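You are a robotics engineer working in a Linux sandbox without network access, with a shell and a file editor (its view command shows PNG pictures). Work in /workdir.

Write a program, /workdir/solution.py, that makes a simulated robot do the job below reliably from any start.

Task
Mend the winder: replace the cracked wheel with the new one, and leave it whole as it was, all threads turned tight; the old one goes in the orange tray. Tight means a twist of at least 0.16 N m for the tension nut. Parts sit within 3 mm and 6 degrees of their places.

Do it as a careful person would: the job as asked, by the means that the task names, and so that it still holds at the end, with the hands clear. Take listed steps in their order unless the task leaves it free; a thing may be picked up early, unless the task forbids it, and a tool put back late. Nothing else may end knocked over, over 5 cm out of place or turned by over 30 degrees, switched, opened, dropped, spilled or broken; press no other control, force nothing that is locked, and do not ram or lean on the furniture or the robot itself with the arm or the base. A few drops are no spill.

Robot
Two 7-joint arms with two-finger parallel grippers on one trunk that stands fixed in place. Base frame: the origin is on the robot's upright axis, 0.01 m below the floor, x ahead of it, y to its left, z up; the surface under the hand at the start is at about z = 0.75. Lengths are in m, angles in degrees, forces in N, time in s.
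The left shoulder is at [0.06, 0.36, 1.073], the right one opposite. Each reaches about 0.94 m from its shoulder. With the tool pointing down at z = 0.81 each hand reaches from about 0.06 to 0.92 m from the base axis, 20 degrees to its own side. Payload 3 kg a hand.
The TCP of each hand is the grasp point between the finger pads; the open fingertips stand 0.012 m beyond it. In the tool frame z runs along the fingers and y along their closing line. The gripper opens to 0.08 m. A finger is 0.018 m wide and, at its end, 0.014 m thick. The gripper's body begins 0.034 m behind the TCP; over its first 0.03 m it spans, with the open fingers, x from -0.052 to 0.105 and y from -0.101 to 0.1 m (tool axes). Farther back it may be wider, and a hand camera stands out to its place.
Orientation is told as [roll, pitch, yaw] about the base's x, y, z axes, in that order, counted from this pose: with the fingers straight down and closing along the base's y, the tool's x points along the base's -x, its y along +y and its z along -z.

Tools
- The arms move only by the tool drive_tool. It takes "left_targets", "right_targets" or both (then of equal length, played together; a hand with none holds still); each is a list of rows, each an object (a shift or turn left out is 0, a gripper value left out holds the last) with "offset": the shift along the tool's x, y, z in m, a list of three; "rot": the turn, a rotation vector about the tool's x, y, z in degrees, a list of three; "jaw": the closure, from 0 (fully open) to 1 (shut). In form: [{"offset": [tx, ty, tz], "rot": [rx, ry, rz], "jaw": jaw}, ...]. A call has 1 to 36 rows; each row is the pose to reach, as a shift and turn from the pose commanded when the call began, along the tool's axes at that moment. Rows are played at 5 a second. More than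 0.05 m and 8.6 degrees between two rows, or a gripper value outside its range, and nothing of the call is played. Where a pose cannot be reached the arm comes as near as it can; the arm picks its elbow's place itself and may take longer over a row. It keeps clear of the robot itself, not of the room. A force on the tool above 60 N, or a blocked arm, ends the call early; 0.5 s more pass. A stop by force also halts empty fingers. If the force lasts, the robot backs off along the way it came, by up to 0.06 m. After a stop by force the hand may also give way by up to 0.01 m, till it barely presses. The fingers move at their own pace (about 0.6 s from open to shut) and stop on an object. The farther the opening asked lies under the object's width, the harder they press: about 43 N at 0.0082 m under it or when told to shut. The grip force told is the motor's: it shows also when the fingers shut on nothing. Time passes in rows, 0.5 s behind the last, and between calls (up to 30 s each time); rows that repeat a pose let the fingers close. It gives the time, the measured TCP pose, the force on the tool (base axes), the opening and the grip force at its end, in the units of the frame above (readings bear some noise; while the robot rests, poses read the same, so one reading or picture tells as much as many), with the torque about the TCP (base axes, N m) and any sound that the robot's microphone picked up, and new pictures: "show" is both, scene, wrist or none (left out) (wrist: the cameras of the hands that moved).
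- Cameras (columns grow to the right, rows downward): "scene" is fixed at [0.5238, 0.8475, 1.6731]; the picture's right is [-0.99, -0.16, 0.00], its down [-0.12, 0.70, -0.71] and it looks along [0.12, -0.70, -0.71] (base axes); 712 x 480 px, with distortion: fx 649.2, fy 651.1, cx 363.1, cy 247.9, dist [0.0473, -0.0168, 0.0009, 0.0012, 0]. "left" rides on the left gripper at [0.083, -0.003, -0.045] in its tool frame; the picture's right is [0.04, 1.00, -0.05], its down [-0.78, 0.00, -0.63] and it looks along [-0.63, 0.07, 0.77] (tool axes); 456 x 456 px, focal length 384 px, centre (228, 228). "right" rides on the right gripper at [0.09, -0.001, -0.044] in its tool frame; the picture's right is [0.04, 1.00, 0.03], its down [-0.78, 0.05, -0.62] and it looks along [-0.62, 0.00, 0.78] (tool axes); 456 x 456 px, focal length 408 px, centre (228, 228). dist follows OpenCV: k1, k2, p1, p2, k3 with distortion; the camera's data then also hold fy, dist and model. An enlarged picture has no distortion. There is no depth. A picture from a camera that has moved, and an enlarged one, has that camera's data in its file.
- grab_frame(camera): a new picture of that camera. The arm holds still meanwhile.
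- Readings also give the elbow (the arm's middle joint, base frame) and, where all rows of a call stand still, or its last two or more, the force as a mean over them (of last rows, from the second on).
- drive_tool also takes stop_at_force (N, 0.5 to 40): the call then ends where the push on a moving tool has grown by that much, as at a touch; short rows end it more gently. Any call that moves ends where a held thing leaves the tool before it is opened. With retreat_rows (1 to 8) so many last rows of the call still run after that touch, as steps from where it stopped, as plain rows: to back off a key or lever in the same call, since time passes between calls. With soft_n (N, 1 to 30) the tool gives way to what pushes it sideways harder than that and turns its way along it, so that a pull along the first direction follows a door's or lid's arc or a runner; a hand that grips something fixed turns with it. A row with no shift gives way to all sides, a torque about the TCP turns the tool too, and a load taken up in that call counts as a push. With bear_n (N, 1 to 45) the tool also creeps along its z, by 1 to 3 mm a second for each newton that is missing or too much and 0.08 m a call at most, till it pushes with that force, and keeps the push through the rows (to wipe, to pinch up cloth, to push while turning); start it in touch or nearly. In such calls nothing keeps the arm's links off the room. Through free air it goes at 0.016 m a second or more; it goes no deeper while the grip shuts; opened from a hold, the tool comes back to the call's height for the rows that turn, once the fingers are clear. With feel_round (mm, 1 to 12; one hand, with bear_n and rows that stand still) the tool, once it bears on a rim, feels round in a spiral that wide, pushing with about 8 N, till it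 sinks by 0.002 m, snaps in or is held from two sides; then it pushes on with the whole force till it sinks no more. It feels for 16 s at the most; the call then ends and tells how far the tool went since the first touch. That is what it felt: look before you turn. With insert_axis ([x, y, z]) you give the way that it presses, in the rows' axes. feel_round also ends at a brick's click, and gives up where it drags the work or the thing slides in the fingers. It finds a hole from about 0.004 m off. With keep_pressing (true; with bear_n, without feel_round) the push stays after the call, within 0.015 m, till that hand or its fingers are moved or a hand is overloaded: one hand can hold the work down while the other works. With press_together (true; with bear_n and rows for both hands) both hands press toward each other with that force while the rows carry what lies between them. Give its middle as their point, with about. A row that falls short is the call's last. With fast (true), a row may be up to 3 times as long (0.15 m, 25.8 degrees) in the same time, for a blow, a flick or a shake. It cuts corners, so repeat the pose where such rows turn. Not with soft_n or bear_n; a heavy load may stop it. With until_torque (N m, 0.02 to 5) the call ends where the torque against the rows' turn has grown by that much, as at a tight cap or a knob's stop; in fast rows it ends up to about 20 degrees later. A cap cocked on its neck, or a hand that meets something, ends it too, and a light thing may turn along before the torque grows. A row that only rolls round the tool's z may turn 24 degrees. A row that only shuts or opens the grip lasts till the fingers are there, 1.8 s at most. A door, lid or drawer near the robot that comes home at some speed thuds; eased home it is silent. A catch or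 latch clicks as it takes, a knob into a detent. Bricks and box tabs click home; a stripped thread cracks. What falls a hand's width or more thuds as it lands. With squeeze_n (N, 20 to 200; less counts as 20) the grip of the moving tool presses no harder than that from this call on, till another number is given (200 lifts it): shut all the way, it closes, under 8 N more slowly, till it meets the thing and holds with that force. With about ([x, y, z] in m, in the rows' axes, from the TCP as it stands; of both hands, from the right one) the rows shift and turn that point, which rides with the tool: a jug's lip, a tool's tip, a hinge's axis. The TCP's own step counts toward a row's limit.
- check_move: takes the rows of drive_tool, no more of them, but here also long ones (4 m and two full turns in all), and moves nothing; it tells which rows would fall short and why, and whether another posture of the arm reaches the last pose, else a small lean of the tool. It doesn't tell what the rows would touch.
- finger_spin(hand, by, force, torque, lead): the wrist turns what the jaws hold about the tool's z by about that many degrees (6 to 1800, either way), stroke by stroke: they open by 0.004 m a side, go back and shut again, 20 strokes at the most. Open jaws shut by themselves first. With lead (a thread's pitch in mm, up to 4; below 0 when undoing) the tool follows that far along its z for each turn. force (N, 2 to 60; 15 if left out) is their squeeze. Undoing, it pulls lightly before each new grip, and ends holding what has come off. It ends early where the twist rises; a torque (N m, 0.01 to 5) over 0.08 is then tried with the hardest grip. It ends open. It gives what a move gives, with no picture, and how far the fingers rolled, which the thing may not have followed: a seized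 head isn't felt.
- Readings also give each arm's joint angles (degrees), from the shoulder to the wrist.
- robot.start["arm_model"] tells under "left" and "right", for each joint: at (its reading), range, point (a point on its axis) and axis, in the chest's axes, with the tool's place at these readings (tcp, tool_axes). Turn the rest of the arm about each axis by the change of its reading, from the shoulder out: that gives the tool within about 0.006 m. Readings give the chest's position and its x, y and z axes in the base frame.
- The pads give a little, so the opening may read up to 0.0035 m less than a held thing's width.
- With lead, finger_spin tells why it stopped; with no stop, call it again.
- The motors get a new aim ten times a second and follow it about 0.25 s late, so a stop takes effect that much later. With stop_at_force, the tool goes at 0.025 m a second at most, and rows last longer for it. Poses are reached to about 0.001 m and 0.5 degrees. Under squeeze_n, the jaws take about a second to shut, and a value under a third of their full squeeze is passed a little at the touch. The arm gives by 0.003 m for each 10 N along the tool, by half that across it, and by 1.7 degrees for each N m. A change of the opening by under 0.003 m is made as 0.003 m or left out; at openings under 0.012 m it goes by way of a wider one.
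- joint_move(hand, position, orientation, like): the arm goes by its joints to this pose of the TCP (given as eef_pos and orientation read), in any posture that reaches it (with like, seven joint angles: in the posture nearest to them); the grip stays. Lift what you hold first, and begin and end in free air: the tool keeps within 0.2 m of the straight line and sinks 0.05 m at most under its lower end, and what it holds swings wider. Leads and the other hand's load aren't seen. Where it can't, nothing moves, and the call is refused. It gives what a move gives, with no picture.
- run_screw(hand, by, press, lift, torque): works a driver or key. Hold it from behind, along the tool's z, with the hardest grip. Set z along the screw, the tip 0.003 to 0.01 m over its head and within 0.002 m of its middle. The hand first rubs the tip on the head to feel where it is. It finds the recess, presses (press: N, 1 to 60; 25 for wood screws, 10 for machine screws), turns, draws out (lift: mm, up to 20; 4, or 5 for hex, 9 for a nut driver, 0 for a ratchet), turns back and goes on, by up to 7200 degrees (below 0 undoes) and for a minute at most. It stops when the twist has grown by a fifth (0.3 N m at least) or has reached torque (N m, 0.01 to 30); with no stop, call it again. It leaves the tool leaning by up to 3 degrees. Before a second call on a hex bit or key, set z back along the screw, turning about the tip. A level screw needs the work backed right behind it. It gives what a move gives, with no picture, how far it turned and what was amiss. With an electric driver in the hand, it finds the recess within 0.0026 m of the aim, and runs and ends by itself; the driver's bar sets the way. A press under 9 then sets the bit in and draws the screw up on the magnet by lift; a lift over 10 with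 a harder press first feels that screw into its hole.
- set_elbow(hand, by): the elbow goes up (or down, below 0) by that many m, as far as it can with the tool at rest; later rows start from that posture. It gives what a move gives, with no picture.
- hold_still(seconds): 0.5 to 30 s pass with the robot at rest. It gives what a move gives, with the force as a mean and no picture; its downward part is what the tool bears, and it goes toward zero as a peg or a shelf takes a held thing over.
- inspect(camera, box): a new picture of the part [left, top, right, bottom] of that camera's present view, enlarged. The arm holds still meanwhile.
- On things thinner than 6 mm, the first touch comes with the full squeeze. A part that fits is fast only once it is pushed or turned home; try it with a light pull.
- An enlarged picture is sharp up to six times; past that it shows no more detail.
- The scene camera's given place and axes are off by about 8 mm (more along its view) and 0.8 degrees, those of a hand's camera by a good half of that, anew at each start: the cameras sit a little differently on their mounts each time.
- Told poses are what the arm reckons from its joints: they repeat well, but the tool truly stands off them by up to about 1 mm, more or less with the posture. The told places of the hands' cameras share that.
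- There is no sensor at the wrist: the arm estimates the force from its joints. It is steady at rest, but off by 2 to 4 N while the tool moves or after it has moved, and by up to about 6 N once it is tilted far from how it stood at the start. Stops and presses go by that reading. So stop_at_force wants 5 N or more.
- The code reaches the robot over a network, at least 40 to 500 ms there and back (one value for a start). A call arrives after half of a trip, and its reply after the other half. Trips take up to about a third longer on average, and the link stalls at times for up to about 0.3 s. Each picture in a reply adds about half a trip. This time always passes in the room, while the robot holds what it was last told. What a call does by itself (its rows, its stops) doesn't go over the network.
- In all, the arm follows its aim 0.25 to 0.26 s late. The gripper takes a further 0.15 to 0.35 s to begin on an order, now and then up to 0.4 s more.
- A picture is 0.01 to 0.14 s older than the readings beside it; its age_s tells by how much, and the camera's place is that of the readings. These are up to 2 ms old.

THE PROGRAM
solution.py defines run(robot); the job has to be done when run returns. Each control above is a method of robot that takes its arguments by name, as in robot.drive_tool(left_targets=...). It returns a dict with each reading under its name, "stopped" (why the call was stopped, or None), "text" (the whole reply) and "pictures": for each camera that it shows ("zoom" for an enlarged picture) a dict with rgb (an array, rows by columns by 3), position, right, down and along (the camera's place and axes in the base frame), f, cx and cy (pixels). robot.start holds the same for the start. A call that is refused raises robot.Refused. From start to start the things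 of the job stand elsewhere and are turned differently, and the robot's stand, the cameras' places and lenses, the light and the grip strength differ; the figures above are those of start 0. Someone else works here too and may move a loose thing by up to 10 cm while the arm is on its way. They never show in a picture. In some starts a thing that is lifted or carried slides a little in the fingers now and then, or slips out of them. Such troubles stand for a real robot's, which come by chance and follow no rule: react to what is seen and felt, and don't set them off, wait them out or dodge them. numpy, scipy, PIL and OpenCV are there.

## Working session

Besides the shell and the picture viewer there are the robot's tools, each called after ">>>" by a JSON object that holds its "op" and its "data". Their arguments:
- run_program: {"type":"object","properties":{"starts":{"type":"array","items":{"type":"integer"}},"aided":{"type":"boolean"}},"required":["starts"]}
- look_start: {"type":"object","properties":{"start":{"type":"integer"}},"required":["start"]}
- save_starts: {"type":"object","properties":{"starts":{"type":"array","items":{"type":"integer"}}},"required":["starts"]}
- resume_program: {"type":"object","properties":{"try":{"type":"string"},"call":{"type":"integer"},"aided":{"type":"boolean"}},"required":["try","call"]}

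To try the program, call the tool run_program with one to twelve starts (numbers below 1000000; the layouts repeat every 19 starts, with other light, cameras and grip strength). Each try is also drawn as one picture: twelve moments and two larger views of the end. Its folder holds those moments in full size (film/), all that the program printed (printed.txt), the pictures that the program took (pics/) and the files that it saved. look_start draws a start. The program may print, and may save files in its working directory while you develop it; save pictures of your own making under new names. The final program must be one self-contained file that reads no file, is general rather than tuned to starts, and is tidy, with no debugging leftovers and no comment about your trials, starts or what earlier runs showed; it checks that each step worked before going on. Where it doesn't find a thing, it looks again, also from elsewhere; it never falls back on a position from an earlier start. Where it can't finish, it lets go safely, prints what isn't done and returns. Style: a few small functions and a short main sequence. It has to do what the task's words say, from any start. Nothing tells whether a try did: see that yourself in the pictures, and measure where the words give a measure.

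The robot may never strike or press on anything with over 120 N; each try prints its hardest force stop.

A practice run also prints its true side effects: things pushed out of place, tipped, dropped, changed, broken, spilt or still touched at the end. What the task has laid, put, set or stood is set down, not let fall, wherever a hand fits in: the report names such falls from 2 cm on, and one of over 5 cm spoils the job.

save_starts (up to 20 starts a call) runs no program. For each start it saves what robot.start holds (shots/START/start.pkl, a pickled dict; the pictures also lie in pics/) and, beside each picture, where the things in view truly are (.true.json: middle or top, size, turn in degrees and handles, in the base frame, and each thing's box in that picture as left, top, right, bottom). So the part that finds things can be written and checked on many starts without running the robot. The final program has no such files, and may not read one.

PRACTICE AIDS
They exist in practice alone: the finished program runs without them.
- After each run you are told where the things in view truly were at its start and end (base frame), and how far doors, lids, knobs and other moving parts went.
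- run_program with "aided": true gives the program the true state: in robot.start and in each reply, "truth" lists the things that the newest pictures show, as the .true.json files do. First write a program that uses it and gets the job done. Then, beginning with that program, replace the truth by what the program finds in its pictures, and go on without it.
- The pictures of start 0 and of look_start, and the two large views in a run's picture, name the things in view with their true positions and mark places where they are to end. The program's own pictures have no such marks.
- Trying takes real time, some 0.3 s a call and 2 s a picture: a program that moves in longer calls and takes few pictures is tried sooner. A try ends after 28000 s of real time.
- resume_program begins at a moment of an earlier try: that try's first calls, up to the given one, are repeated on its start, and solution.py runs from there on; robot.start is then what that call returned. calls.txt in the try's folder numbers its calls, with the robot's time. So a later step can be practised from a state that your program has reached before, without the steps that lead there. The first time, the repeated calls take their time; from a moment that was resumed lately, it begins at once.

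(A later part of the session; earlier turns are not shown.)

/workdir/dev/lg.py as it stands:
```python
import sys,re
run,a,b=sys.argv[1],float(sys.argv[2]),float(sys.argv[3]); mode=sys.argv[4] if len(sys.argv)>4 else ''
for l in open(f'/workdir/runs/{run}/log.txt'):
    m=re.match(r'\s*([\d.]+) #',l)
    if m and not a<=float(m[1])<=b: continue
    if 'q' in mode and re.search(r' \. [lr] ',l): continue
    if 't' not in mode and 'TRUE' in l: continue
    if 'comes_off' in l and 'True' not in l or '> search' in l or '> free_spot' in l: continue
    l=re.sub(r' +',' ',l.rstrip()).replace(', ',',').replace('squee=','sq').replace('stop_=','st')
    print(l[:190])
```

```bash
cd /workdir; python dev/lg.py 022_start19 430 720 t | cut -c1-170
```

```text
430.8 #245 . r 4 0.6568 -0.0412 h0.1449 [-0.3,0.1,25.9] F [0.6,-1.1,1.6] Mz -0.22 w 0.0442 0.2
430.8 #245 < fit True
430.8 #245 < bring None
430.8 #245 > bring spring[ 0.604 -0.19 0.7493] fit
430.8 #245 > pick_up spring[ 0.604 -0.19 0.7493] right
432.4 #246 . r 5 0.6042 -0.1900 h0.1440 [0.2,-0.3,32.2] F [-0.8,-0.1,1.4] Mz 0.06 w 0.0442 0.0
433.4 #247 . r 1 sq30 0.6042 -0.1897 h0.1439 [0.2,-0.3,32.2] F [-0.5,-0.3,1.3] Mz 0.06 w 0.0274 0.1
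433.4 #248 < search ([ 0.6036 -0.1897 0.7661] 0.007715 1 dark 0)
434.6 #249 . r 2 0.6033 -0.1897 h0.1451 [0.3,0.2,32.2] F [0.2,-1.0,0.9] Mz 0.03 w 0.0274 0.1
436.1 #250 . r 5 0.6043 -0.1902 h0.0765 [-0.1,-0.1,32.5] F [-0.3,-1.4,1.0] Mz 0.06 w 0.0274 0.0
441.3 #252 . r 22 st6 0.6034 -0.1899 h0.0143 [-0.1,-0.1,32.5] F [0.2,-0.3,2.2] Mz 0.16 w 0.0274 0.1
441.3 #252 TRUE tension spring [0.512,-0.165,0.758] -53.0 0 [0.75,0.766]
442.7 #253 . r 1 sq30 0.6034 -0.1899 h0.0143 [-0.1,-0.1,32.5] F [0.3,-0.3,2.2] Mz 0.16 w 0.0 23.5
444.1 #254 . r 1 sq30 0.6035 -0.1899 h0.0143 [-0.1,-0.1,32.5] F [0.3,-0.3,2.2] Mz 0.16 w 0.0271 0.0
444.1 #254 < pick_up None
444.1 #254 > pick_up spring[ 0.6036 -0.1897 0.7493] right
446.2 #255 . r 7 0.6033 -0.1895 h0.1457 [-0.1,-0.1,32.5] F [-0.8,-1.6,0.7] Mz -0.16 w 0.0271 0.0
447.1 #256 . r 2 0.6032 -0.1894 h0.1444 [-0.1,-0.1,32.5] F [-0.7,-1.6,1.6] Mz -0.07 w 0.0271 0.0
448.1 #257 . r 1 sq30 0.6033 -0.1894 h0.1444 [-0.1,-0.1,32.5] F [-0.8,-1.6,1.6] Mz -0.08 w 0.0271 0.1
449.6 #259 . r 4 0.6043 -0.1904 h0.2604 [0.0,0.1,32.5] F [1.3,-2.4,0.7] Mz 0.07 w 0.0271 0.0
453.1 #261 . r 13 0.6037 -0.1895 h0.2197 [0.1,-0.2,122.5] F [1.3,-1.3,1.7] Mz -0.04 w 0.0271 0.1
453.1 #262 < search ([ 0.5109 -0.1659 0.7661] 0.007715 1 dark 0)
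453.1 #262 < pick_up None
453.1 #262 > pick_up spring[ 0.5109 -0.1659 0.7493] right
456.6 #263 . r 14 0.5110 -0.1654 h0.1450 [-0.3,-0.2,23.3] F [2.0,-1.5,2.1] Mz 0.1 w 0.0271 0.2
457.4 #264 . r 1 sq30 0.5111 -0.1655 h0.1451 [-0.3,-0.2,23.4] F [2.2,-1.5,2.2] Mz 0.1 w 0.0271 0.0
457.4 #265 < search ([ 0.5113 -0.1658 0.7661] 0.007715 1 dark 0)
458.6 #266 . r 2 0.5113 -0.1655 h0.1451 [0.3,0.3,23.4] F [1.2,-1.7,1.9] Mz 0.1 w 0.0271 0.0
460.2 #267 . r 5 0.5112 -0.1665 h0.0766 [0.2,0.0,22.9] F [-0.7,-1.6,3.9] Mz 0.07 w 0.0271 0.1
465.3 #269 . r 22 st6 0.5118 -0.1661 h0.0141 [-0.3,0.0,22.9] F [1.5,-1.9,3.1] Mz 0.19 w 0.0271 0.2
466.7 #270 . r 1 sq30 0.5118 -0.1661 h0.0141 [-0.3,0.0,22.9] F [1.5,-2.0,3.1] Mz 0.19 w 0.0142 32.9
466.7 #270 TRUE tension spring [0.513,-0.166,0.758] -52.0 0 [0.75,0.766]
468.7 #271 . r 7 0.5116 -0.1662 h0.1450 [0.2,-0.2,22.9] F [-0.5,-1.1,1.7] Mz -0.03 w 0.0142 32.7
468.7 #271 TRUE tension spring [0.513,-0.166,0.889] -52.0 0 [0.88,0.897]
468.7 #271 < pick_up right
468.7 #271 > stand_up right spring[ 0.5113 -0.1658 0.7493]
468.7 #271 < free_spot ([ 0.54 -0.214 0.7493] (0.015 -28.08 0))
468.7 #271 > set_down right spring[ 0.5113 -0.1658 0.7493] [ 0.54 -0.214 0.7493] (0.015 -28.08 0)
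470.9 #272 . r 8 0.5400 -0.2136 h0.1449 [-0.3,0.1,-27.6] F [-1.2,0.3,1.7] Mz 0.0 w 0.0142 32.4
470.9 #272 TRUE tension spring [0.541,-0.214,0.889] -103.0 0 [0.88,0.897]
472.9 #273 . r 7 0.5396 -0.2139 h0.0437 [0.0,-0.2,-28.1] F [0.0,-1.0,2.1] Mz 0.19 w 0.0142 32.9
472.9 #273 TRUE tension spring [0.541,-0.214,0.788] -103.0 0 [0.779,0.796]
477.0 #274 . r 21 st6 0.5404 -0.2138 h0.0143 [0.0,-0.2,-28.1] F [1.4,-1.0,3.2] Mz 0.07 w 0.0142 32.9 TOUCH
477.0 #274 TRUE tension spring [0.542,-0.214,0.758] -103.0 0 [0.75,0.766]
478.5 #275 . r 1 sq30 0.5405 -0.2138 h0.0143 [0.0,-0.2,-28.6] F [1.5,-0.9,3.1] Mz 0.03 w 0.0231 0.1
478.5 #275 < set_down True
479.5 #276 . r 1 sq30 0.5405 -0.2137 h0.0143 [0.0,-0.2,-28.6] F [1.5,-0.9,3.1] Mz 0.03 w 0.0353 0.0
480.9 #277 . r 4 0.5414 -0.2147 h0.0148 [0.0,-0.1,62.0] F [-0.7,0.0,2.0] Mz -0.07 w 0.0353 0.0
482.1 #278 . r 1 sq30 0.5403 -0.2144 h0.0144 [0.0,-0.2,61.8] F [-0.5,-0.5,1.2] Mz 0.01 w 0.0149 32.9
482.1 #278 TRUE tension spring [0.541,-0.214,0.758] -103.0 0 [0.75,0.766]
483.2 #279 . r 1 sq30 0.5403 -0.2144 h0.0144 [0.0,-0.2,61.8] F [-0.5,-0.6,0.9] Mz 0.01 w 0.0356 0.0
483.2 #279 < stand_up None
483.2 #279 > pick_up spring[ 0.54 -0.214 0.7493] right
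485.2 #280 . r 7 0.5408 -0.2138 h0.1444 [0.0,-0.2,61.8] F [0.7,-1.2,1.9] Mz -0.01 w 0.0356 0.0
487.2 #281 . r 7 0.5401 -0.2145 h0.1452 [0.1,0.2,16.8] F [0.3,-1.3,1.9] Mz -0.01 w 0.0356 0.0
488.2 #282 . r 1 sq30 0.5400 -0.2146 h0.1452 [0.1,0.2,16.8] F [0.3,-1.3,1.8] Mz -0.02 w 0.0277 0.1
488.2 #283 < search ([ 0.5398 -0.2137 0.7661] 0.007715 1 dark 0)
489.4 #284 . r 2 0.5396 -0.2135 h0.1451 [0.1,0.2,16.8] F [0.3,-1.9,2.2] Mz -0.01 w 0.0277 0.0
491.0 #285 . r 5 0.5406 -0.2141 h0.0766 [0.1,-0.3,16.8] F [-1.4,-3.0,2.3] Mz 0.12 w 0.0277 0.2
496.1 #287 . r 22 st6 0.5396 -0.2138 h0.0139 [-0.4,-0.3,16.8] F [-0.3,-1.4,2.9] Mz 0.12 w 0.0277 0.0
497.8 #288 . r 1 sq30 0.5396 -0.2139 h0.0140 [-0.5,0.2,16.8] F [-0.7,-1.5,2.1] Mz 0.04 w 0.0145 32.8
497.8 #288 TRUE tension spring [0.541,-0.213,0.758] -103.0 0 [0.75,0.766]
499.8 #289 . r 7 0.5388 -0.2137 h0.1452 [0.0,0.0,16.9] F [0.7,-1.2,1.4] Mz -0.04 w 0.0145 33.1
499.8 #289 TRUE tension spring [0.54,-0.213,0.889] -103.0 1 [0.881,0.898]
499.8 #289 < pick_up right
499.8 #289 > fit right spring[ 0.5398 -0.2137 0.7493]
501.0 #290 . r 6 0.6046 -0.0995 h0.1888 [0.2,0.1,23.4] F [0.1,-1.2,2.6] Mz 0.05 w 0.0 25.7 heard: thud stopped in row 4 (right hand): the held thing left the tool; the co
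501.0 #290 TRUE tension spring [0.558,-0.173,0.761] 94.0 73 [0.75,0.773]
501.0 #290 ! fit Slipped()
502.1 #291 . r 1 sq30 0.6051 -0.0988 h0.1889 [0.3,0.1,23.4] F [0.9,-0.7,2.7] Mz 0.13 w 0.0271 0.0
502.1 #291 TRUE tension spring [0.557,-0.174,0.757] 56.0 90 [0.747,0.767]
502.1 #291 > pick_up spring[ 0.6051 -0.0988 0.7493] right
503.4 #292 . r 3 0.6048 -0.0997 h0.1448 [-0.1,0.3,25.6] F [-0.3,-1.8,2.5] Mz 0.05 w 0.0271 0.1
504.1 #293 . r 1 sq30 0.6048 -0.0996 h0.1450 [-0.1,0.2,25.5] F [-0.4,-1.7,2.5] Mz 0.05 w 0.0271 0.1
505.7 #295 . r 4 0.6044 -0.0989 h0.2603 [-0.1,-0.1,25.5] F [-0.4,-2.2,1.2] Mz -0.06 w 0.0271 0.1
509.1 #297 . r 13 0.6059 -0.0986 h0.2192 [0.1,0.0,115.7] F [0.3,-2.1,2.9] Mz -0.04 w 0.0271 0.0
509.1 #298 < search ([ 0.5562 -0.1741 0.7661] 0.007715 1 dark 0)
509.1 #298 < pick_up None
509.1 #298 > pick_up spring[ 0.5562 -0.1741 0.7493] right
511.5 #299 . r 8 0.5560 -0.1739 h0.1452 [0.0,-0.2,65.4] F [-0.9,-0.1,3.2] Mz 0.1 w 0.0271 0.0
512.3 #300 . r 1 sq30 0.5561 -0.1738 h0.1453 [-0.1,-0.2,65.5] F [-0.8,-0.1,3.2] Mz 0.1 w 0.0271 0.1
512.3 #301 < search ([ 0.5554 -0.1751 0.7661] 0.007715 1 dark 0)
513.5 #302 . r 2 0.5549 -0.1755 h0.1452 [-0.1,-0.2,65.5] F [-0.7,-0.2,2.8] Mz 0.12 w 0.0271 0.0
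515.1 #303 . r 5 0.5554 -0.1746 h0.0766 [0.3,0.1,65.5] F [0.2,-0.7,1.8] Mz 0.02 w 0.0271 0.1
520.2 #305 . r 22 st6 0.5557 -0.1748 h0.0142 [0.3,0.1,65.5] F [0.2,-0.1,3.1] Mz 0.07 w 0.0271 0.0
521.2 #306 . r 1 sq30 0.5554 -0.1750 h0.0141 [-0.1,-0.2,65.5] F [0.5,0.3,2.8] Mz 0.09 w 0.0172 33.2
521.2 #306 TRUE tension spring [0.556,-0.174,0.757] 60.0 90 [0.748,0.767]
523.2 #307 . r 7 0.5551 -0.1744 h0.1441 [0.1,0.1,65.5] F [0.6,-1.8,0.0] Mz 0.03 w 0.0172 32.4
523.2 #307 TRUE tension spring [0.556,-0.173,0.887] 60.0 90 [0.878,0.897]
523.2 #307 < pick_up right
523.2 #307 > stand_up right spring[ 0.5554 -0.1751 0.7493]
523.2 #307 < free_spot ([ 0.54 -0.214 0.7493] (0.015 -28.08 0))
523.2 #307 > set_down right spring[ 0.5554 -0.1751 0.7493] [ 0.54 -0.214 0.7493] (0.015 -28.08 0)
526.4 #308 . r 13 0.5404 -0.2141 h0.1451 [0.0,-0.1,-27.9] F [0.7,0.0,0.6] Mz 0.07 w 0.0172 33.7
526.4 #308 TRUE tension spring [0.542,-0.215,0.888] -34.0 90 [0.879,0.898]
528.4 #309 . r 7 0.5403 -0.2143 h0.0443 [0.0,0.0,-28.3] F [0.5,-2.1,1.4] Mz 0.11 w 0.0172 33.2
528.4 #309 TRUE tension spring [0.542,-0.215,0.787] -34.0 90 [0.778,0.797]
532.6 #310 . r 22 st6 0.5396 -0.2138 h0.0138 [0.0,0.0,-28.3] F [-1.2,-0.7,5.1] Mz 0.1 w 0.0172 33.0 TOUCH
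532.6 #310 TRUE tension spring [0.542,-0.215,0.757] -34.0 90 [0.747,0.767]
533.8 #311 . r 1 sq30 0.5396 -0.2138 h0.0137 [0.0,0.0,-28.3] F [-0.5,-0.8,3.7] Mz 0.1 w 0.0231 0.0
533.8 #311 TRUE tension spring [0.541,-0.215,0.757] -35.0 90 [0.747,0.767]
533.8 #311 < set_down True
535.0 #312 . r 1 sq30 0.5396 -0.2138 h0.0138 [0.0,0.0,-28.3] F [-0.5,-0.8,3.6] Mz 0.11 w 0.035 0.1
536.4 #313 . r 4 0.5395 -0.2139 h0.0139 [0.0,-0.1,62.2] F [0.4,-0.8,2.5] Mz 0.09 w 0.035 0.0
537.5 #314 . r 1 sq30 0.5403 -0.2136 h0.0141 [0.0,-0.1,61.9] F [0.4,-0.5,1.8] Mz 0.03 w 0.0142 32.6
537.5 #314 TRUE tension spring [0.541,-0.214,0.757] -26.0 90 [0.748,0.767]
540.7 #315 . r 13 0.5394 -0.2135 h0.0145 [0.0,0.2,-28.3] F [1.0,-1.7,1.3] Mz -0.04 w 0.0142 33.2
540.7 #315 TRUE tension spring [0.539,-0.213,0.758] -115.0 89 [0.748,0.767]
541.9 #316 . r 1 sq30 0.5395 -0.2135 h0.0144 [0.0,0.2,-28.2] F [1.0,-1.7,1.2] Mz -0.04 w 0.0353 0.0
541.9 #316 TRUE tension spring [0.535,-0.222,0.757] -117.0 90 [0.748,0.766]
543.1 #317 . r 3 0.5403 -0.2139 h0.0502 [-0.1,-0.2,-28.3] F [0.3,-2.6,1.5] Mz 0.02 w 0.0353 0.1
543.1 #317 TRUE tension spring [0.541,-0.225,0.763] -12.0 13 [0.753,0.773]
545.1 #318 . r 7 0.5401 -0.2145 h0.0503 [-0.2,44.9,-27.8] F [-0.9,-1.4,2.9] Mz -0.01 w 0.0353 0.0
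545.1 #318 TRUE tension spring [0.56,-0.236,0.757] 74.0 90 [0.747,0.767]
549.3 #319 . r 18 st6 0.5406 -0.2136 h0.0170 [0.1,45.1,-27.9] F [-0.4,-0.9,3.0] Mz 0.08 w 0.0353 0.0
550.5 #320 . r 1 sq30 0.5406 -0.2137 h0.0171 [0.1,45.1,-27.9] F [-0.4,-0.9,3.1] Mz 0.07 w 0.0 24.2
550.5 #320 ! stand_up Slipped()
551.6 #321 . r 1 sq30 0.5406 -0.2137 h0.0170 [0.1,45.1,-27.9] F [-0.4,-0.9,3.1] Mz 0.07 w 0.0271 0.0
551.6 #321 > pick_up spring[ 0.5406 -0.2137 0.7493] right
553.6 #322 . r 7 0.5396 -0.2138 h0.1451 [0.1,45.0,-28.0] F [1.5,-0.5,1.2] Mz -0.02 w 0.0271 0.0
556.0 #323 . r 9 0.5405 -0.2136 h0.1456 [-0.2,0.1,16.9] F [0.1,-3.0,3.3] Mz 0.16 w 0.0271 0.0
556.8 #324 . r 1 sq30 0.5405 -0.2136 h0.1455 [-0.2,0.2,16.9] F [0.0,-3.0,3.3] Mz 0.14 w 0.0271 0.0
556.8 #325 < search ([ 0.5583 -0.2366 0.7661] 0.007715 1 dark 0)
556.8 #325 < pick_up None
556.8 #325 > pick_up spring[ 0.5583 -0.2366 0.7493] right
558.0 #326 . r 2 0.5586 -0.2372 h0.1443 [0.3,-0.1,13.9] F [-1.3,-1.0,0.7] Mz -0.04 w 0.0271 0.1
558.8 #327 . r 1 sq30 0.5585 -0.2370 h0.1444 [0.3,-0.1,13.9] F [-1.3,-1.0,0.8] Mz -0.04 w 0.0271 0.0
558.8 #328 < search ([ 0.5579 -0.2373 0.7661] 0.007715 1 dark 0)
560.0 #329 . r 2 0.5585 -0.2370 h0.1444 [0.3,-0.1,13.9] F [-1.3,-0.9,0.8] Mz -0.04 w 0.0271 0.1
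561.5 #330 . r 5 0.5574 -0.2378 h0.0767 [-0.3,0.0,13.9] F [0.2,-2.5,1.1] Mz 0.01 w 0.0271 0.0
566.6 #332 . r 22 st6 0.5583 -0.2368 h0.0143 [-0.3,0.0,13.9] F [0.3,-1.3,4.3] Mz 0.0 w 0.0271 0.0
567.8 #333 . r 1 sq30 0.5583 -0.2368 h0.0144 [-0.3,0.0,13.9] F [0.3,-1.3,4.3] Mz 0.0 w 0.0201 33.2
567.8 #333 TRUE tension spring [0.56,-0.237,0.757] 75.0 90 [0.748,0.767]
569.8 #334 . r 7 0.5577 -0.2375 h0.1453 [0.2,-0.1,13.9] F [-0.3,-1.4,-0.4] Mz -0.07 w 0.0201 33.6
569.8 #334 TRUE tension spring [0.559,-0.237,0.888] 76.0 90 [0.879,0.898]
569.8 #334 < pick_up right
569.8 #334 > stand_up right spring[ 0.5579 -0.2373 0.7493]
569.8 #334 < free_spot ([ 0.54 -0.214 0.7493] (0.015 -28.08 0))
569.8 #334 > set_down right spring[ 0.5579 -0.2373 0.7493] [ 0.54 -0.214 0.7493] (0.015 -28.08 0)
571.8 #335 . r 7 0.5412 -0.2141 h0.1449 [-0.1,0.2,-27.7] F [0.3,-1.1,1.1] Mz -0.06 w 0.0201 33.0
571.8 #335 TRUE tension spring [0.542,-0.215,0.888] 35.0 90 [0.878,0.897]
573.8 #336 . r 7 0.5395 -0.2143 h0.0441 [0.0,0.1,-28.2] F [1.3,-1.1,2.1] Mz 0.03 w 0.0201 32.7
573.8 #336 TRUE tension spring [0.541,-0.214,0.787] 34.0 90 [0.777,0.797]
578.0 #337 . r 22 st6 0.5402 -0.2142 h0.0140 [0.0,0.1,-28.2] F [0.4,-0.9,3.6] Mz 0.12 w 0.0201 33.6 TOUCH
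578.0 #337 TRUE tension spring [0.542,-0.214,0.757] 34.0 90 [0.747,0.767]
579.5 #338 . r 1 sq30 0.5402 -0.2142 h0.0140 [0.0,0.1,-28.2] F [0.4,-0.9,3.6] Mz 0.12 w 0.0231 0.0
579.5 #338 TRUE tension spring [0.542,-0.214,0.757] 31.0 90 [0.747,0.767]
579.5 #338 < set_down True
580.6 #339 . r 1 sq30 0.5402 -0.2142 h0.0140 [0.0,0.1,-28.2] F [0.4,-0.9,3.7] Mz 0.11 w 0.035 0.1
582.0 #340 . r 4 0.5401 -0.2131 h0.0139 [0.0,-0.1,62.3] F [-1.3,-1.5,2.3] Mz 0.15 w 0.035 0.1
583.2 #341 . r 1 sq30 0.5404 -0.2139 h0.0139 [0.0,-0.1,61.6] F [-1.5,-1.6,2.1] Mz 0.11 w 0.0205 32.9
583.2 #341 TRUE tension spring [0.541,-0.214,0.757] 33.0 90 [0.748,0.767]
584.6 #342 . r 1 sq30 0.5404 -0.2139 h0.0139 [0.0,-0.1,61.6] F [-1.5,-1.6,2.1] Mz 0.11 w 0.0356 0.1
584.6 #342 TRUE tension spring [0.54,-0.214,0.757] 32.0 90 [0.747,0.767]
584.6 #342 < stand_up None
584.6 #342 > pick_up spring[ 0.54 -0.214 0.7493] right
586.6 #343 . r 7 0.5397 -0.2134 h0.1449 [0.1,-0.1,61.6] F [-1.1,-0.8,0.5] Mz 0.01 w 0.0356 0.1
588.6 #344 . r 7 0.5402 -0.2139 h0.1449 [-0.3,0.0,17.0] F [0.9,-2.2,3.0] Mz 0.08 w 0.0356 0.0
589.7 #345 . r 1 sq30 0.5402 -0.2140 h0.1451 [-0.3,0.0,17.1] F [0.9,-2.3,3.0] Mz 0.09 w 0.0277 0.0
589.7 #346 < search ([ 0.5381 -0.2145 0.7661] 0.007715 1 dark 0)
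590.9 #347 . r 2 0.5380 -0.2149 h0.1449 [0.2,0.0,17.1] F [1.0,-2.0,2.1] Mz 0.1 w 0.0277 0.0
592.5 #348 . r 5 0.5376 -0.2145 h0.0770 [0.1,0.0,16.6] F [-0.4,-1.7,1.0] Mz 0.11 w 0.0277 0.1
597.6 #350 . r 22 st6 0.5384 -0.2147 h0.0135 [0.1,0.0,16.6] F [-0.6,-0.9,3.4] Mz 0.17 w 0.0277 0.1
598.8 #351 . r 1 sq30 0.5385 -0.2148 h0.0137 [-0.2,0.0,16.6] F [0.0,-1.0,3.0] Mz 0.04 w 0.0188 32.7
600.8 #352 . r 7 0.5383 -0.2144 h0.1448 [-0.2,0.0,16.6] F [-1.0,-2.2,0.9] Mz -0.13 w 0.0188 33.2
600.8 #352 TRUE tension spring [0.54,-0.214,0.888] 32.0 90 [0.879,0.898]
600.8 #352 < pick_up right
600.8 #352 > fit right spring[ 0.5381 -0.2145 0.7493]
602.5 #353 . r 6 0.6291 -0.0546 h0.2062 [0.3,-0.3,25.8] F [-1.9,-0.8,1.2] Mz -0.02 w 0.0188 32.3
602.5 #353 TRUE tension spring [0.631,-0.054,0.95] 42.0 90 [0.94,0.959]
602.5 #354 < search ([ 0.6563 -0.0408 0.7914] 25.92 [0.0842 0.1778])
602.5 #354 > lower_on_spindle right spring[ 0.5381 -0.2145 0.7493] 25.92 0.07233
603.9 #355 . r 3 0.6564 -0.0410 h0.1442 [-0.2,0.2,25.8] F [0.4,-0.1,2.6] Mz -0.01 w 0.0188 33.3
603.9 #355 TRUE tension spring [0.658,-0.04,0.888] 41.0 90 [0.878,0.897]
608.9 #356 . r 35 st6 0.6563 -0.0400 h0.1068 [-0.2,0.2,25.8] F [1.1,-1.3,3.3] Mz 0.15 w 0.0185 33.0 TOUCH
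608.9 #356 TRUE tension spring [0.658,-0.039,0.85] 41.0 90 [0.841,0.86]
623.7 #357 . r 3 bear_=5 feel_=5 0.6562 -0.0373 h0.0804 [-0.1,-0.2,26.4] F [-0.1,-1.2,4.0] Mz 0.1 w 0.0185 33.0 the right tool went since the first touch: [-0.0004,0.0026
623.7 #357 TRUE bobbin winder [0.652,-0.047,0.796] -61.0 0 [0.75,0.843]
623.7 #357 TRUE new wheel [0.652,-0.047,0.803] 8.0 0 [0.797,0.809]
623.7 #357 TRUE pressure disc [0.652,-0.046,0.813] -59.0 0 [0.809,0.817]
623.7 #357 TRUE tension spring [0.658,-0.036,0.824] 41.0 90 [0.814,0.833]
624.7 #358 . r 2 0.6561 -0.0372 h0.0811 [-0.1,-0.2,26.4] F [0.0,-1.1,2.8] Mz 0.06 w 0.0185 32.8
624.7 #358 TRUE tension spring [0.658,-0.037,0.825] 41.0 90 [0.815,0.834]
625.9 #359 . r 3 st6 0.6566 -0.0373 h0.0802 [-0.1,0.3,26.4] F [-0.7,-1.8,7.1] Mz 0.06 w 0.0185 32.8
625.9 #359 TRUE new wheel [0.652,-0.047,0.803] 8.0 1 [0.797,0.81]
625.9 #359 TRUE pressure disc [0.652,-0.046,0.813] -59.0 1 [0.809,0.817]
625.9 #359 TRUE tension spring [0.658,-0.036,0.824] 41.0 90 [0.814,0.833]
625.9 #359 < lower_on_spindle True
627.3 #360 . r 1 sq30 0.6566 -0.0373 h0.0803 [-0.1,0.3,26.4] F [0.1,-1.2,2.7] Mz 0.09 w 0.0294 0.0
627.3 #360 TRUE new wheel [0.652,-0.047,0.803] 8.0 0 [0.797,0.809]
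627.3 #360 TRUE pressure disc [0.652,-0.047,0.813] -59.0 0 [0.809,0.817]
627.3 #360 TRUE tension spring [0.659,-0.038,0.824] 41.0 90 [0.814,0.833]
630.5 #361 . r 13 0.6552 -0.0417 h0.0782 [0.2,-0.1,116.0] F [-3.8,-1.2,1.0] Mz 0.11 w 0.03 1.5
630.5 #361 TRUE bobbin winder [0.656,-0.047,0.796] -60.0 0 [0.75,0.843]
630.5 #361 TRUE new wheel [0.656,-0.046,0.803] 28.0 0 [0.797,0.809]
630.5 #361 TRUE pressure disc [0.657,-0.047,0.813] 8.0 0 [0.809,0.817]
630.5 #361 TRUE tension spring [0.654,-0.036,0.824] 107.0 90 [0.814,0.833]
631.7 #362 . r 1 sq30 0.6561 -0.0413 h0.0786 [0.2,0.0,116.0] F [-1.1,-1.8,0.5] Mz -0.06 w 0.0271 32.5
631.7 #362 TRUE bobbin winder [0.658,-0.046,0.796] -60.0 0 [0.75,0.843]
631.7 #362 TRUE new wheel [0.658,-0.045,0.803] 28.0 0 [0.797,0.809]
631.7 #362 TRUE pressure disc [0.659,-0.045,0.814] 7.0 0 [0.81,0.818]
631.7 #362 TRUE tension spring [0.655,-0.035,0.825] 107.0 90 [0.815,0.835]
633.1 #363 . r 1 sq30 0.6560 -0.0411 h0.0787 [0.2,0.0,116.0] F [-1.2,-0.8,0.6] Mz -0.12 w 0.029 0.1
633.1 #363 TRUE pressure disc [0.658,-0.045,0.813] 7.0 0 [0.809,0.817]
633.1 #363 TRUE tension spring [0.656,-0.034,0.824] 107.0 90 [0.814,0.833]
633.1 #363 < fit False
633.1 #363 > take_off spring
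634.6 #364 . r 4 0.6557 -0.0415 h0.1447 [0.0,0.0,115.9] F [0.1,-0.6,1.9] Mz -0.12 w 0.029 0.1
637.7 #365 . r 13 0.6295 -0.0541 h0.2049 [0.1,-0.3,25.6] F [0.1,-0.4,2.6] Mz 0.04 w 0.029 0.0
637.7 #366 < search ([ 0.657 -0.0454 0.7914] 24.65 [0.0842 0.1778])
639.0 #367 . r 2 0.6296 -0.0579 h0.2050 [0.2,0.0,24.8] F [-0.2,0.8,2.4] Mz -0.11 w 0.029 0.1
639.0 #368 < search ([ 0.6572 -0.0453 0.7914] 24.72 [0.0844 0.1781])
639.9 #369 . r 1 sq30 0.6296 -0.0579 h0.2050 [0.1,0.0,24.9] F [-0.2,0.8,2.4] Mz -0.11 w 0.029 0.1
641.1 #370 . r 3 0.6564 -0.0458 h0.1447 [0.2,0.1,24.9] F [-1.3,-1.0,2.2] Mz 0.03 w 0.029 0.0
645.9 #371 . r 23 st6 0.6572 -0.0443 h0.0921 [0.2,0.0,24.9] F [0.4,-0.6,2.9] Mz 0.01 w 0.029 0.0 TOUCH
645.9 #371 TRUE new wheel [0.659,-0.046,0.803] 27.0 0 [0.797,0.809]
645.9 #371 TRUE pressure disc [0.659,-0.046,0.813] 5.0 0 [0.809,0.817]
645.9 #371 TRUE tension spring [0.656,-0.035,0.824] 105.0 90 [0.814,0.833]
647.0 #372 . r 1 sq30 0.6582 -0.0448 h0.0945 [-0.1,-0.1,24.8] F [1.4,0.7,4.0] Mz 0.04 w 0.005 32.5
647.0 #372 TRUE bobbin winder [0.658,-0.045,0.796] -60.0 0 [0.75,0.843]
647.0 #372 TRUE new wheel [0.659,-0.045,0.803] 27.0 0 [0.797,0.809]
647.0 #372 TRUE pressure disc [0.658,-0.044,0.813] 5.0 0 [0.809,0.817]
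647.0 #372 TRUE tension spring [0.657,-0.029,0.824] 113.0 93 [0.814,0.833]
648.2 #373 . r 1 sq30 0.6570 -0.0453 h0.0924 [-0.1,-0.1,24.9] F [0.0,-1.0,2.6] Mz 0.16 w 0.029 0.0
648.2 #373 TRUE tension spring [0.651,0.0,0.797] -50.0 90 [0.786,0.807]
648.2 #373 < take_off None
648.2 #373 > pick_up spring[ 0.6572 -0.0453 0.7493] right
649.6 #374 . r 4 0.6577 -0.0455 h0.1455 [-0.1,-0.2,24.8] F [0.1,-2.0,-0.1] Mz -0.1 w 0.029 0.0
652.4 #375 . r 11 0.6572 -0.0445 h0.1443 [0.0,0.0,-47.2] F [-0.7,-2.2,1.7] Mz -0.03 w 0.029 0.2
653.2 #376 . r 1 sq30 0.6571 -0.0445 h0.1444 [0.0,0.0,-47.2] F [-0.7,-2.1,1.7] Mz 0.0 w 0.029 0.1
654.8 #378 . r 4 0.6571 -0.0459 h0.2600 [0.0,0.0,-47.2] F [-0.5,-1.4,2.0] Mz -0.04 w 0.029 0.0
654.8 #379 < search ([0.6486 0.0012 0.8082] 0.007715 1 dark 0)
654.8 #379 < pick_up None
654.8 #379 > pick_up spring[0.6486 0.0012 0.7914] right
657.3 #380 . r 9 0.6490 0.0017 h0.1455 [0.0,0.3,16.7] F [0.5,-1.4,1.4] Mz 0.0 w 0.029 0.1
658.1 #381 . r 1 sq30 0.6490 0.0018 h0.1454 [0.0,0.3,16.6] F [0.6,-1.4,1.4] Mz 0.0 w 0.029 0.0
659.7 #383 . r 4 0.6479 0.0008 h0.2597 [0.0,0.0,16.6] F [0.5,-0.5,2.3] Mz -0.08 w 0.029 0.1
659.7 #384 < search ([0.6479 0.0007 0.8082] 0.007715 1 dark 0)
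661.3 #385 . r 4 0.6484 0.0007 h0.1446 [0.0,0.0,16.6] F [1.0,-1.0,3.0] Mz -0.01 w 0.029 0.0
662.5 #386 . r 3 0.6475 0.0007 h0.1192 [0.0,0.0,16.6] F [0.5,-1.3,2.3] Mz -0.02 w 0.029 0.1
665.6 #388 . r 23 st6 0.6483 0.0009 h0.0914 [0.0,0.0,16.6] F [-1.0,-0.5,3.4] Mz -0.03 w 0.029 0.0 TOUCH
666.4 #389 . r 1 sq30 0.6483 0.0008 h0.0915 [0.0,0.0,16.6] F [-1.3,-0.6,3.4] Mz -0.03 w 0.029 0.0
666.4 #389 < pick_up None
666.4 #389 > pick_up spring[0.6479 0.0007 0.7914] right
667.8 #390 . r 4 0.6482 0.0009 h0.1448 [0.0,0.0,16.6] F [1.4,-0.8,1.0] Mz -0.11 w 0.029 0.1
668.8 #391 . r 2 0.6481 0.0010 h0.1446 [0.0,0.0,16.1] F [0.8,-0.1,1.1] Mz -0.01 w 0.029 0.0
669.6 #392 . r 1 sq30 0.6481 0.0010 h0.1447 [0.0,0.0,16.1] F [0.8,-0.1,1.1] Mz 0.0 w 0.029 0.0
669.6 #393 < search ([0.6481 0. 0.8082] 0.007715 1 dark 0)
670.8 #394 . r 2 0.6472 -0.0001 h0.1450 [0.0,0.0,16.6] F [1.5,0.9,1.4] Mz 0.04 w 0.029 0.1
671.9 #395 . r 3 0.6485 -0.0007 h0.1190 [0.0,0.0,16.6] F [0.5,-0.9,3.3] Mz 0.14 w 0.029 0.1
675.0 #397 . r 22 st6 0.6484 0.0001 h0.0910 [0.0,0.0,16.6] F [-0.8,-1.2,3.9] Mz 0.08 w 0.029 0.0 TOUCH
675.7 #398 . r 1 sq30 0.6485 0.0001 h0.0911 [0.0,0.0,16.6] F [-0.6,-1.2,3.5] Mz 0.06 w 0.029 0.0
675.7 #398 < pick_up None
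675.7 #398 > pick_up spring[0.6481 0. 0.7914] right
677.1 #399 . r 4 0.6481 0.0003 h0.1447 [0.0,0.0,16.6] F [-1.3,-1.5,1.1] Mz -0.03 w 0.029 0.0
678.1 #400 . r 2 0.6481 -0.0001 h0.1449 [0.0,0.0,16.6] F [-1.5,-1.3,1.1] Mz 0.06 w 0.029 0.1
678.9 #401 . r 1 sq30 0.6482 -0.0001 h0.1449 [0.0,0.0,16.6] F [-1.5,-1.3,1.1] Mz 0.06 w 0.029 0.0
680.5 #403 . r 4 0.6480 -0.0005 h0.2607 [0.0,0.0,16.6] F [-1.5,-0.3,3.8] Mz 0.07 w 0.029 0.2
680.5 #404 < search ([0.6482 0.0003 0.8082] 0.007715 1 dark 0)
682.1 #405 . r 4 0.6485 0.0012 h0.1442 [0.0,0.0,16.6] F [0.1,-1.0,3.3] Mz -0.02 w 0.029 0.0
683.3 #406 . r 3 0.6485 0.0001 h0.1193 [0.0,0.0,16.6] F [-0.3,-0.6,3.0] Mz 0.16 w 0.029 0.1
686.4 #408 . r 23 st6 0.6478 -0.0002 h0.0911 [0.0,0.0,16.1] F [-1.1,-1.3,3.2] Mz 0.08 w 0.029 0.1 TOUCH
686.4 #408 TRUE tension spring [0.652,0.0,0.797] -50.0 90 [0.786,0.807]
687.2 #409 . r 1 sq30 0.6479 -0.0002 h0.0912 [0.0,0.0,16.1] F [-0.9,-1.1,2.7] Mz 0.09 w 0.029 0.0
687.2 #409 TRUE tension spring [0.651,0.0,0.797] -50.0 90 [0.786,0.807]
687.2 #409 < pick_up None
687.2 #409 > pick_up spring[0.6482 0.0003 0.7914] right
688.6 #410 . r 4 0.6478 -0.0006 h0.1448 [0.0,0.0,16.1] F [1.1,-1.0,0.6] Mz 0.01 w 0.029 0.0
689.6 #411 . r 2 0.6485 0.0009 h0.1446 [0.0,0.0,16.6] F [0.7,-2.1,0.9] Mz 0.03 w 0.029 0.1
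690.4 #412 . r 1 sq30 0.6485 0.0008 h0.1446 [0.0,0.0,16.6] F [0.8,-2.1,0.9] Mz 0.04 w 0.029 0.1
691.9 #414 . r 4 0.6476 0.0005 h0.2609 [0.0,0.0,16.6] F [1.1,0.0,0.4] Mz -0.06 w 0.029 0.0
691.9 #415 < search ([0.6481 0.0004 0.8082] 0.007715 1 dark 0)
693.5 #416 . r 4 0.6485 0.0007 h0.1439 [0.0,0.0,16.6] F [-0.1,-2.0,1.7] Mz 0.08 w 0.029 0.1
694.7 #417 . r 3 0.6485 0.0004 h0.1199 [0.0,0.0,16.6] F [1.0,-0.2,3.4] Mz 0.06 w 0.029 0.1
697.9 #419 . r 23 st6 0.6482 0.0001 h0.0911 [0.0,0.0,16.6] F [0.6,-0.3,3.7] Mz 0.03 w 0.029 0.0 TOUCH
697.9 #419 TRUE tension spring [0.652,0.0,0.797] -50.0 90 [0.786,0.807]
698.6 #420 . r 1 sq30 0.6482 0.0002 h0.0912 [0.0,0.0,16.6] F [0.6,-0.2,3.5] Mz 0.03 w 0.029 0.1
698.6 #420 < pick_up None
698.6 #420 > pick_up spring[0.6481 0.0004 0.7914] right
700.0 #421 . r 4 0.6477 0.0001 h0.1447 [0.0,0.0,16.6] F [-1.0,-0.5,-0.1] Mz 0.11 w 0.029 0.0
701.0 #422 . r 2 0.6477 0.0002 h0.1448 [0.0,0.0,16.6] F [-1.0,-0.5,-0.1] Mz 0.12 w 0.029 0.1
701.8 #423 . r 1 sq30 0.6477 0.0002 h0.1447 [0.0,0.0,16.6] F [-1.0,-0.5,-0.1] Mz 0.11 w 0.029 0.0
701.8 #424 < search ([ 0.6481 -0. 0.8082] 0.007715 1 dark 0)
703.0 #425 . r 2 0.6484 0.0003 h0.1453 [0.0,0.0,16.1] F [-0.3,-0.5,0.9] Mz -0.02 w 0.029 0.1
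704.2 #426 . r 3 0.6485 -0.0002 h0.1188 [0.0,0.0,16.6] F [0.1,-1.4,2.3] Mz 0.18 w 0.029 0.1
707.3 #428 . r 22 st6 0.6482 0.0004 h0.0910 [0.0,0.0,16.6] F [0.7,-1.6,2.3] Mz 0.02 w 0.029 0.0 TOUCH
708.1 #429 . r 1 sq30 0.6486 -0.0006 h0.0913 [0.0,0.0,16.6] F [0.7,-1.3,1.7] Mz 0.04 w 0.029 0.0
708.1 #429 < pick_up None
708.1 #429 > pick_up spring[ 0.6481 -0. 0.7914] right
709.5 #430 . r 4 0.6483 0.0000 h0.1446 [0.0,0.0,16.6] F [0.3,-0.5,0.7] Mz 0.05 w 0.029 0.0
710.4 #431 . r 2 0.6482 0.0000 h0.1455 [0.0,0.0,16.6] F [0.5,-0.4,0.7] Mz 0.05 w 0.029 0.1
711.2 #432 . r 1 sq30 0.6482 0.0000 h0.1454 [0.0,0.0,16.6] F [0.6,-0.4,0.7] Mz 0.05 w 0.029 0.1
711.2 #433 < search ([ 0.6484 -0.0001 0.8082] 0.007715 1 dark 0)
712.4 #434 . r 2 0.6482 0.0001 h0.1444 [0.0,0.0,16.6] F [0.8,-0.3,1.8] Mz 0.05 w 0.029 0.1
713.6 #435 . r 3 0.6485 -0.0012 h0.1190 [0.0,0.0,16.3] F [0.4,-0.6,3.2] Mz -0.01 w 0.029 0.2
716.7 #437 . r 22 st6 0.6487 -0.0002 h0.0911 [0.0,0.0,16.1] F [-0.6,-1.5,2.2] Mz 0.04 w 0.029 0.1 TOUCH
717.4 #438 . r 1 sq30 0.6487 -0.0002 h0.0912 [0.0,0.0,16.1] F [-0.2,-1.2,1.6] Mz 0.03 w 0.029 0.0
717.4 #438 < pick_up None
717.4 #438 > pick_up spring[ 0.6484 -0.0001 0.7914] right
718.8 #439 . r 4 0.6486 -0.0004 h0.1447 [0.0,0.0,16.1] F [-0.2,-2.3,1.0] Mz 0.01 w 0.029 0.1
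719.9 #440 . r 2 0.6486 -0.0003 h0.1445 [0.0,0.0,16.6] F [0.1,-2.4,1.0] Mz -0.07 w 0.029 0.1
```

```bash
cd /workdir; for f in runs/0{14,15,19,22}_start*/log.txt; do grep -B3 -A6 "left the tool" $f | grep -v "search\|free_spot" | sed 's/  */ /g; s/, /,/g' | cut -c1-130 | sed "1s|^|== $f\n|"; done | head -90
```

```text
== runs/015_start17/log.txt
217.5 #122 > set_down right spring [ 0.756 -0.262 0.7444] (0.015 8.015 0)
219.6 #123 . r 7 0.7563 -0.2625 h0.1453 [-0.1,0.3,7.9] F [0.2,0.5,-1.2] Mz 0.0 w 0.0 18.3 heard: thud stopped in row 7 (right hand
219.6 #123 TRUE tension spring [0.693,-0.243,0.752] 125.0 90 [0.744,0.76]
219.6 #123 TRUE tension nut [0.691,-0.191,0.752] 66.0 0 [0.744,0.759]
219.6 #123 ! set_down Slipped()
219.6 #123 ! park Slipped()
220.9 #124 . r 1 squee=30 0.7566 -0.2626 h0.1455 [-0.1,0.3,7.9] F [-1.2,0.3,-0.6] Mz -0.01 w 0.0279 0.2
220.9 #124 > pick_up spring[ 0.7566 -0.2626 0.7444] right
== runs/015_start4/log.txt
680.4 #387 . r 1 squee=30 0.6145 0.0167 h0.1042 [0.0,0.6,-149.6] F [0.5,0.1,0.3] Mz 0.07 w 0.0378 0.1
680.4 #387 < tighten 0.03
682.0 #388 . r 1 squee=30 0.6145 0.0166 h0.1042 [0.0,0.6,-149.6] F [0.4,-0.3,0.3] Mz 0.07 w 0.0269 27.1
684.0 #389 . r 34 bear_=10 until=0.3 0.6148 0.0172 h0.0995 [-0.5,0.6,-178.9] F [-0.7,-1.7,0.9] Mz -0.11 w 0.0135 0.4 stopped in ro
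684.0 #389 TRUE bobbin winder [0.635,0.017,0.786] 17.0 0 [0.736,0.837]
684.0 #389 TRUE new wheel [0.636,0.017,0.793] -35.0 0 [0.787,0.8]
684.0 #389 TRUE pressure disc [0.636,0.017,0.804] 18.0 0 [0.8,0.808]
684.0 #389 TRUE tension spring [0.634,0.017,0.817] 14.0 0 [0.808,0.826]
684.0 #389 TRUE tension nut [0.635,0.017,0.834] -12.0 0 [0.827,0.842]
684.0 #389 ! screw_on Slipped()
== runs/019_start2/log.txt
398.0 #234 . l 14 stop_=6 0.6465 0.1626 h0.0140 [0.0,0.2,-3.8] F [-2.5,1.6,1.3] Mz -0.06 w 0.042 0.0
400.5 #235 . l 1 squee=30 0.6465 0.1624 h0.0140 [-0.2,-0.1,-3.9] F [-1.8,1.6,0.5] Mz -0.07 w 0.0289 29.7
400.5 #235 TRUE tension nut [0.645,0.162,0.755] -126.0 0 [0.747,0.763]
402.0 #236 . l 7 0.6459 0.1626 h0.0978 [0.0,0.0,-3.8] F [1.0,1.9,2.0] Mz -0.04 w 0.0141 0.0 stopped in row 4 (left hand): the held
402.0 #236 TRUE tension nut [0.654,0.157,0.755] -143.0 0 [0.747,0.763]
402.0 #236 ! pick_up Slipped()
403.2 #237 . l 1 squee=30 0.6466 0.1625 h0.0979 [0.0,0.1,-3.9] F [-0.9,1.4,1.5] Mz -0.02 w 0.0411 0.1
403.2 #237 > pick_up nut[0.6466 0.1625 0.747 ] left
404.4 #238 . l 3 0.6459 0.1625 h0.1450 [0.0,0.1,-3.8] F [-1.4,2.0,1.6] Mz -0.08 w 0.0411 0.1
405.4 #239 . l 2 0.6465 0.1618 h0.1450 [0.0,0.1,-3.9] F [-1.0,1.3,1.8] Mz -0.02 w 0.0411 0.0
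== runs/022_start13/log.txt
240.7 #142 > set_down left spring [0.788 0.25 0.7481] (0.015 -98.59 0)
243.2 #143 . l 9 0.7874 0.2500 h0.1450 [0.0,0.2,-98.3] F [-0.6,1.4,0.3] Mz 0.01 w 0.0173 27.0
243.2 #143 TRUE tension spring [0.788,0.251,0.885] 176.0 0 [0.875,0.895]
244.9 #144 . l 6 0.7881 0.2495 h0.0468 [-0.2,0.2,-98.9] F [0.1,0.8,-0.7] Mz 0.21 w 0.0053 0.0 stopped in row 6 (left hand): the he
244.9 #144 TRUE tension spring [0.787,0.25,0.758] -165.0 0 [0.748,0.768]
244.9 #144 ! set_down Slipped()
244.9 #144 ! park Slipped()
246.1 #145 . l 1 squee=30 0.7880 0.2496 h0.0466 [-0.2,0.2,-98.9] F [0.5,1.8,-0.8] Mz 0.2 w 0.03 0.0
246.1 #145 > pick_up spring[0.788 0.2496 0.7481] left
247.8 #146 . l 5 0.7878 0.2497 h0.1451 [0.0,0.2,-98.9] F [1.0,-0.3,0.0] Mz 0.14 w 0.03 0.0
== runs/022_start18/log.txt
344.7 #196 . r 20 stop_=6 0.4669 0.0498 h0.0144 [0.1,0.1,-29.9] F [2.0,0.9,1.4] Mz 0.08 w 0.0448 0.1
346.3 #197 . r 1 squee=30 0.4669 0.0499 h0.0145 [0.1,0.1,-29.9] F [2.2,0.8,1.6] Mz 0.08 w 0.0308 25.6
346.3 #197 TRUE pressure disc [0.468,0.049,0.753] -109.0 1 [0.749,0.757]
347.8 #198 . r 7 0.4676 0.0500 h0.1138 [0.0,0.2,-29.9] F [1.7,-0.5,-0.2] Mz -0.14 w 0.017 0.2 stopped in row 5 (right hand): the h
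347.8 #198 ! pick_up Slipped()
349.2 #199 . r 1 squee=30 0.4678 0.0497 h0.1140 [-0.1,0.2,-29.8] F [1.8,0.0,0.5] Mz -0.16 w 0.0443 0.0
349.2 #199 > pick_up disc[0.4678 0.0497 0.7488] right
350.4 #200 . r 3 0.4673 0.0498 h0.1450 [-0.1,0.2,-29.8] F [1.5,0.5,0.0] Mz -0.05 w 0.0443 0.0
351.5 #201 . r 2 0.4674 0.0498 h0.1449 [-0.1,0.2,-29.8] F [1.7,0.3,-0.1] Mz -0.05 w 0.0443 0.0
352.3 #202 . r 1 squee=30 0.4674 0.0498 h0.1449 [-0.1,0.2,-29.8] F [1.5,0.4,0.1] Mz -0.07 w 0.0443 0.0
== runs/022_start19/log.txt
499.8 #289 TRUE tension spring [0.54,-0.213,0.889] -103.0 1 [0.881,0.898]
499.8 #289 < pick_up right
499.8 #289 > fit right spring[ 0.5398 -0.2137 0.7493]
501.0 #290 . r 6 0.6046 -0.0995 h0.1888 [0.2,0.1,23.4] F [0.1,-1.2,2.6] Mz 0.05 w 0.0 25.7 heard: thud stopped in row 4 (right han
501.0 #290 TRUE tension spring [0.558,-0.173,0.761] 94.0 73 [0.75,0.773]
501.0 #290 ! fit Slipped()
502.1 #291 . r 1 squee=30 0.6051 -0.0988 h0.1889 [0.3,0.1,23.4] F [0.9,-0.7,2.7] Mz 0.13 w 0.0271 0.0
502.1 #291 TRUE tension spring [0.557,-0.174,0.757] 56.0 90 [0.747,0.767]
502.1 #291 > pick_up spring[ 0.6051 -0.0988 0.7493] right
503.4 #292 . r 3 0.6048 -0.0997 h0.1448 [-0.1,0.3,25.6] F [-0.3,-1.8,2.5] Mz 0.05 w 0.0271 0.1
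```

```bash
cd /workdir; ls runs/022_start19 runs/022_start19/film; ls runs/022_start19/pics | tail -4
```

```text
runs/022_start19:
calls.txt
film
film.png
log.txt
pics
printed.txt
solution.py
state.pkl

runs/022_start19/film:
00_0s.png
01_41s.png
02_67s.png
03_101s.png
04_147s.png
05_186s.png
06_260s.png
07_327s.png
08_458s.png
09_630s.png
10_701s.png
11_795s.png
550_right.json
550_right.png
553_right.json
553_right.png
```

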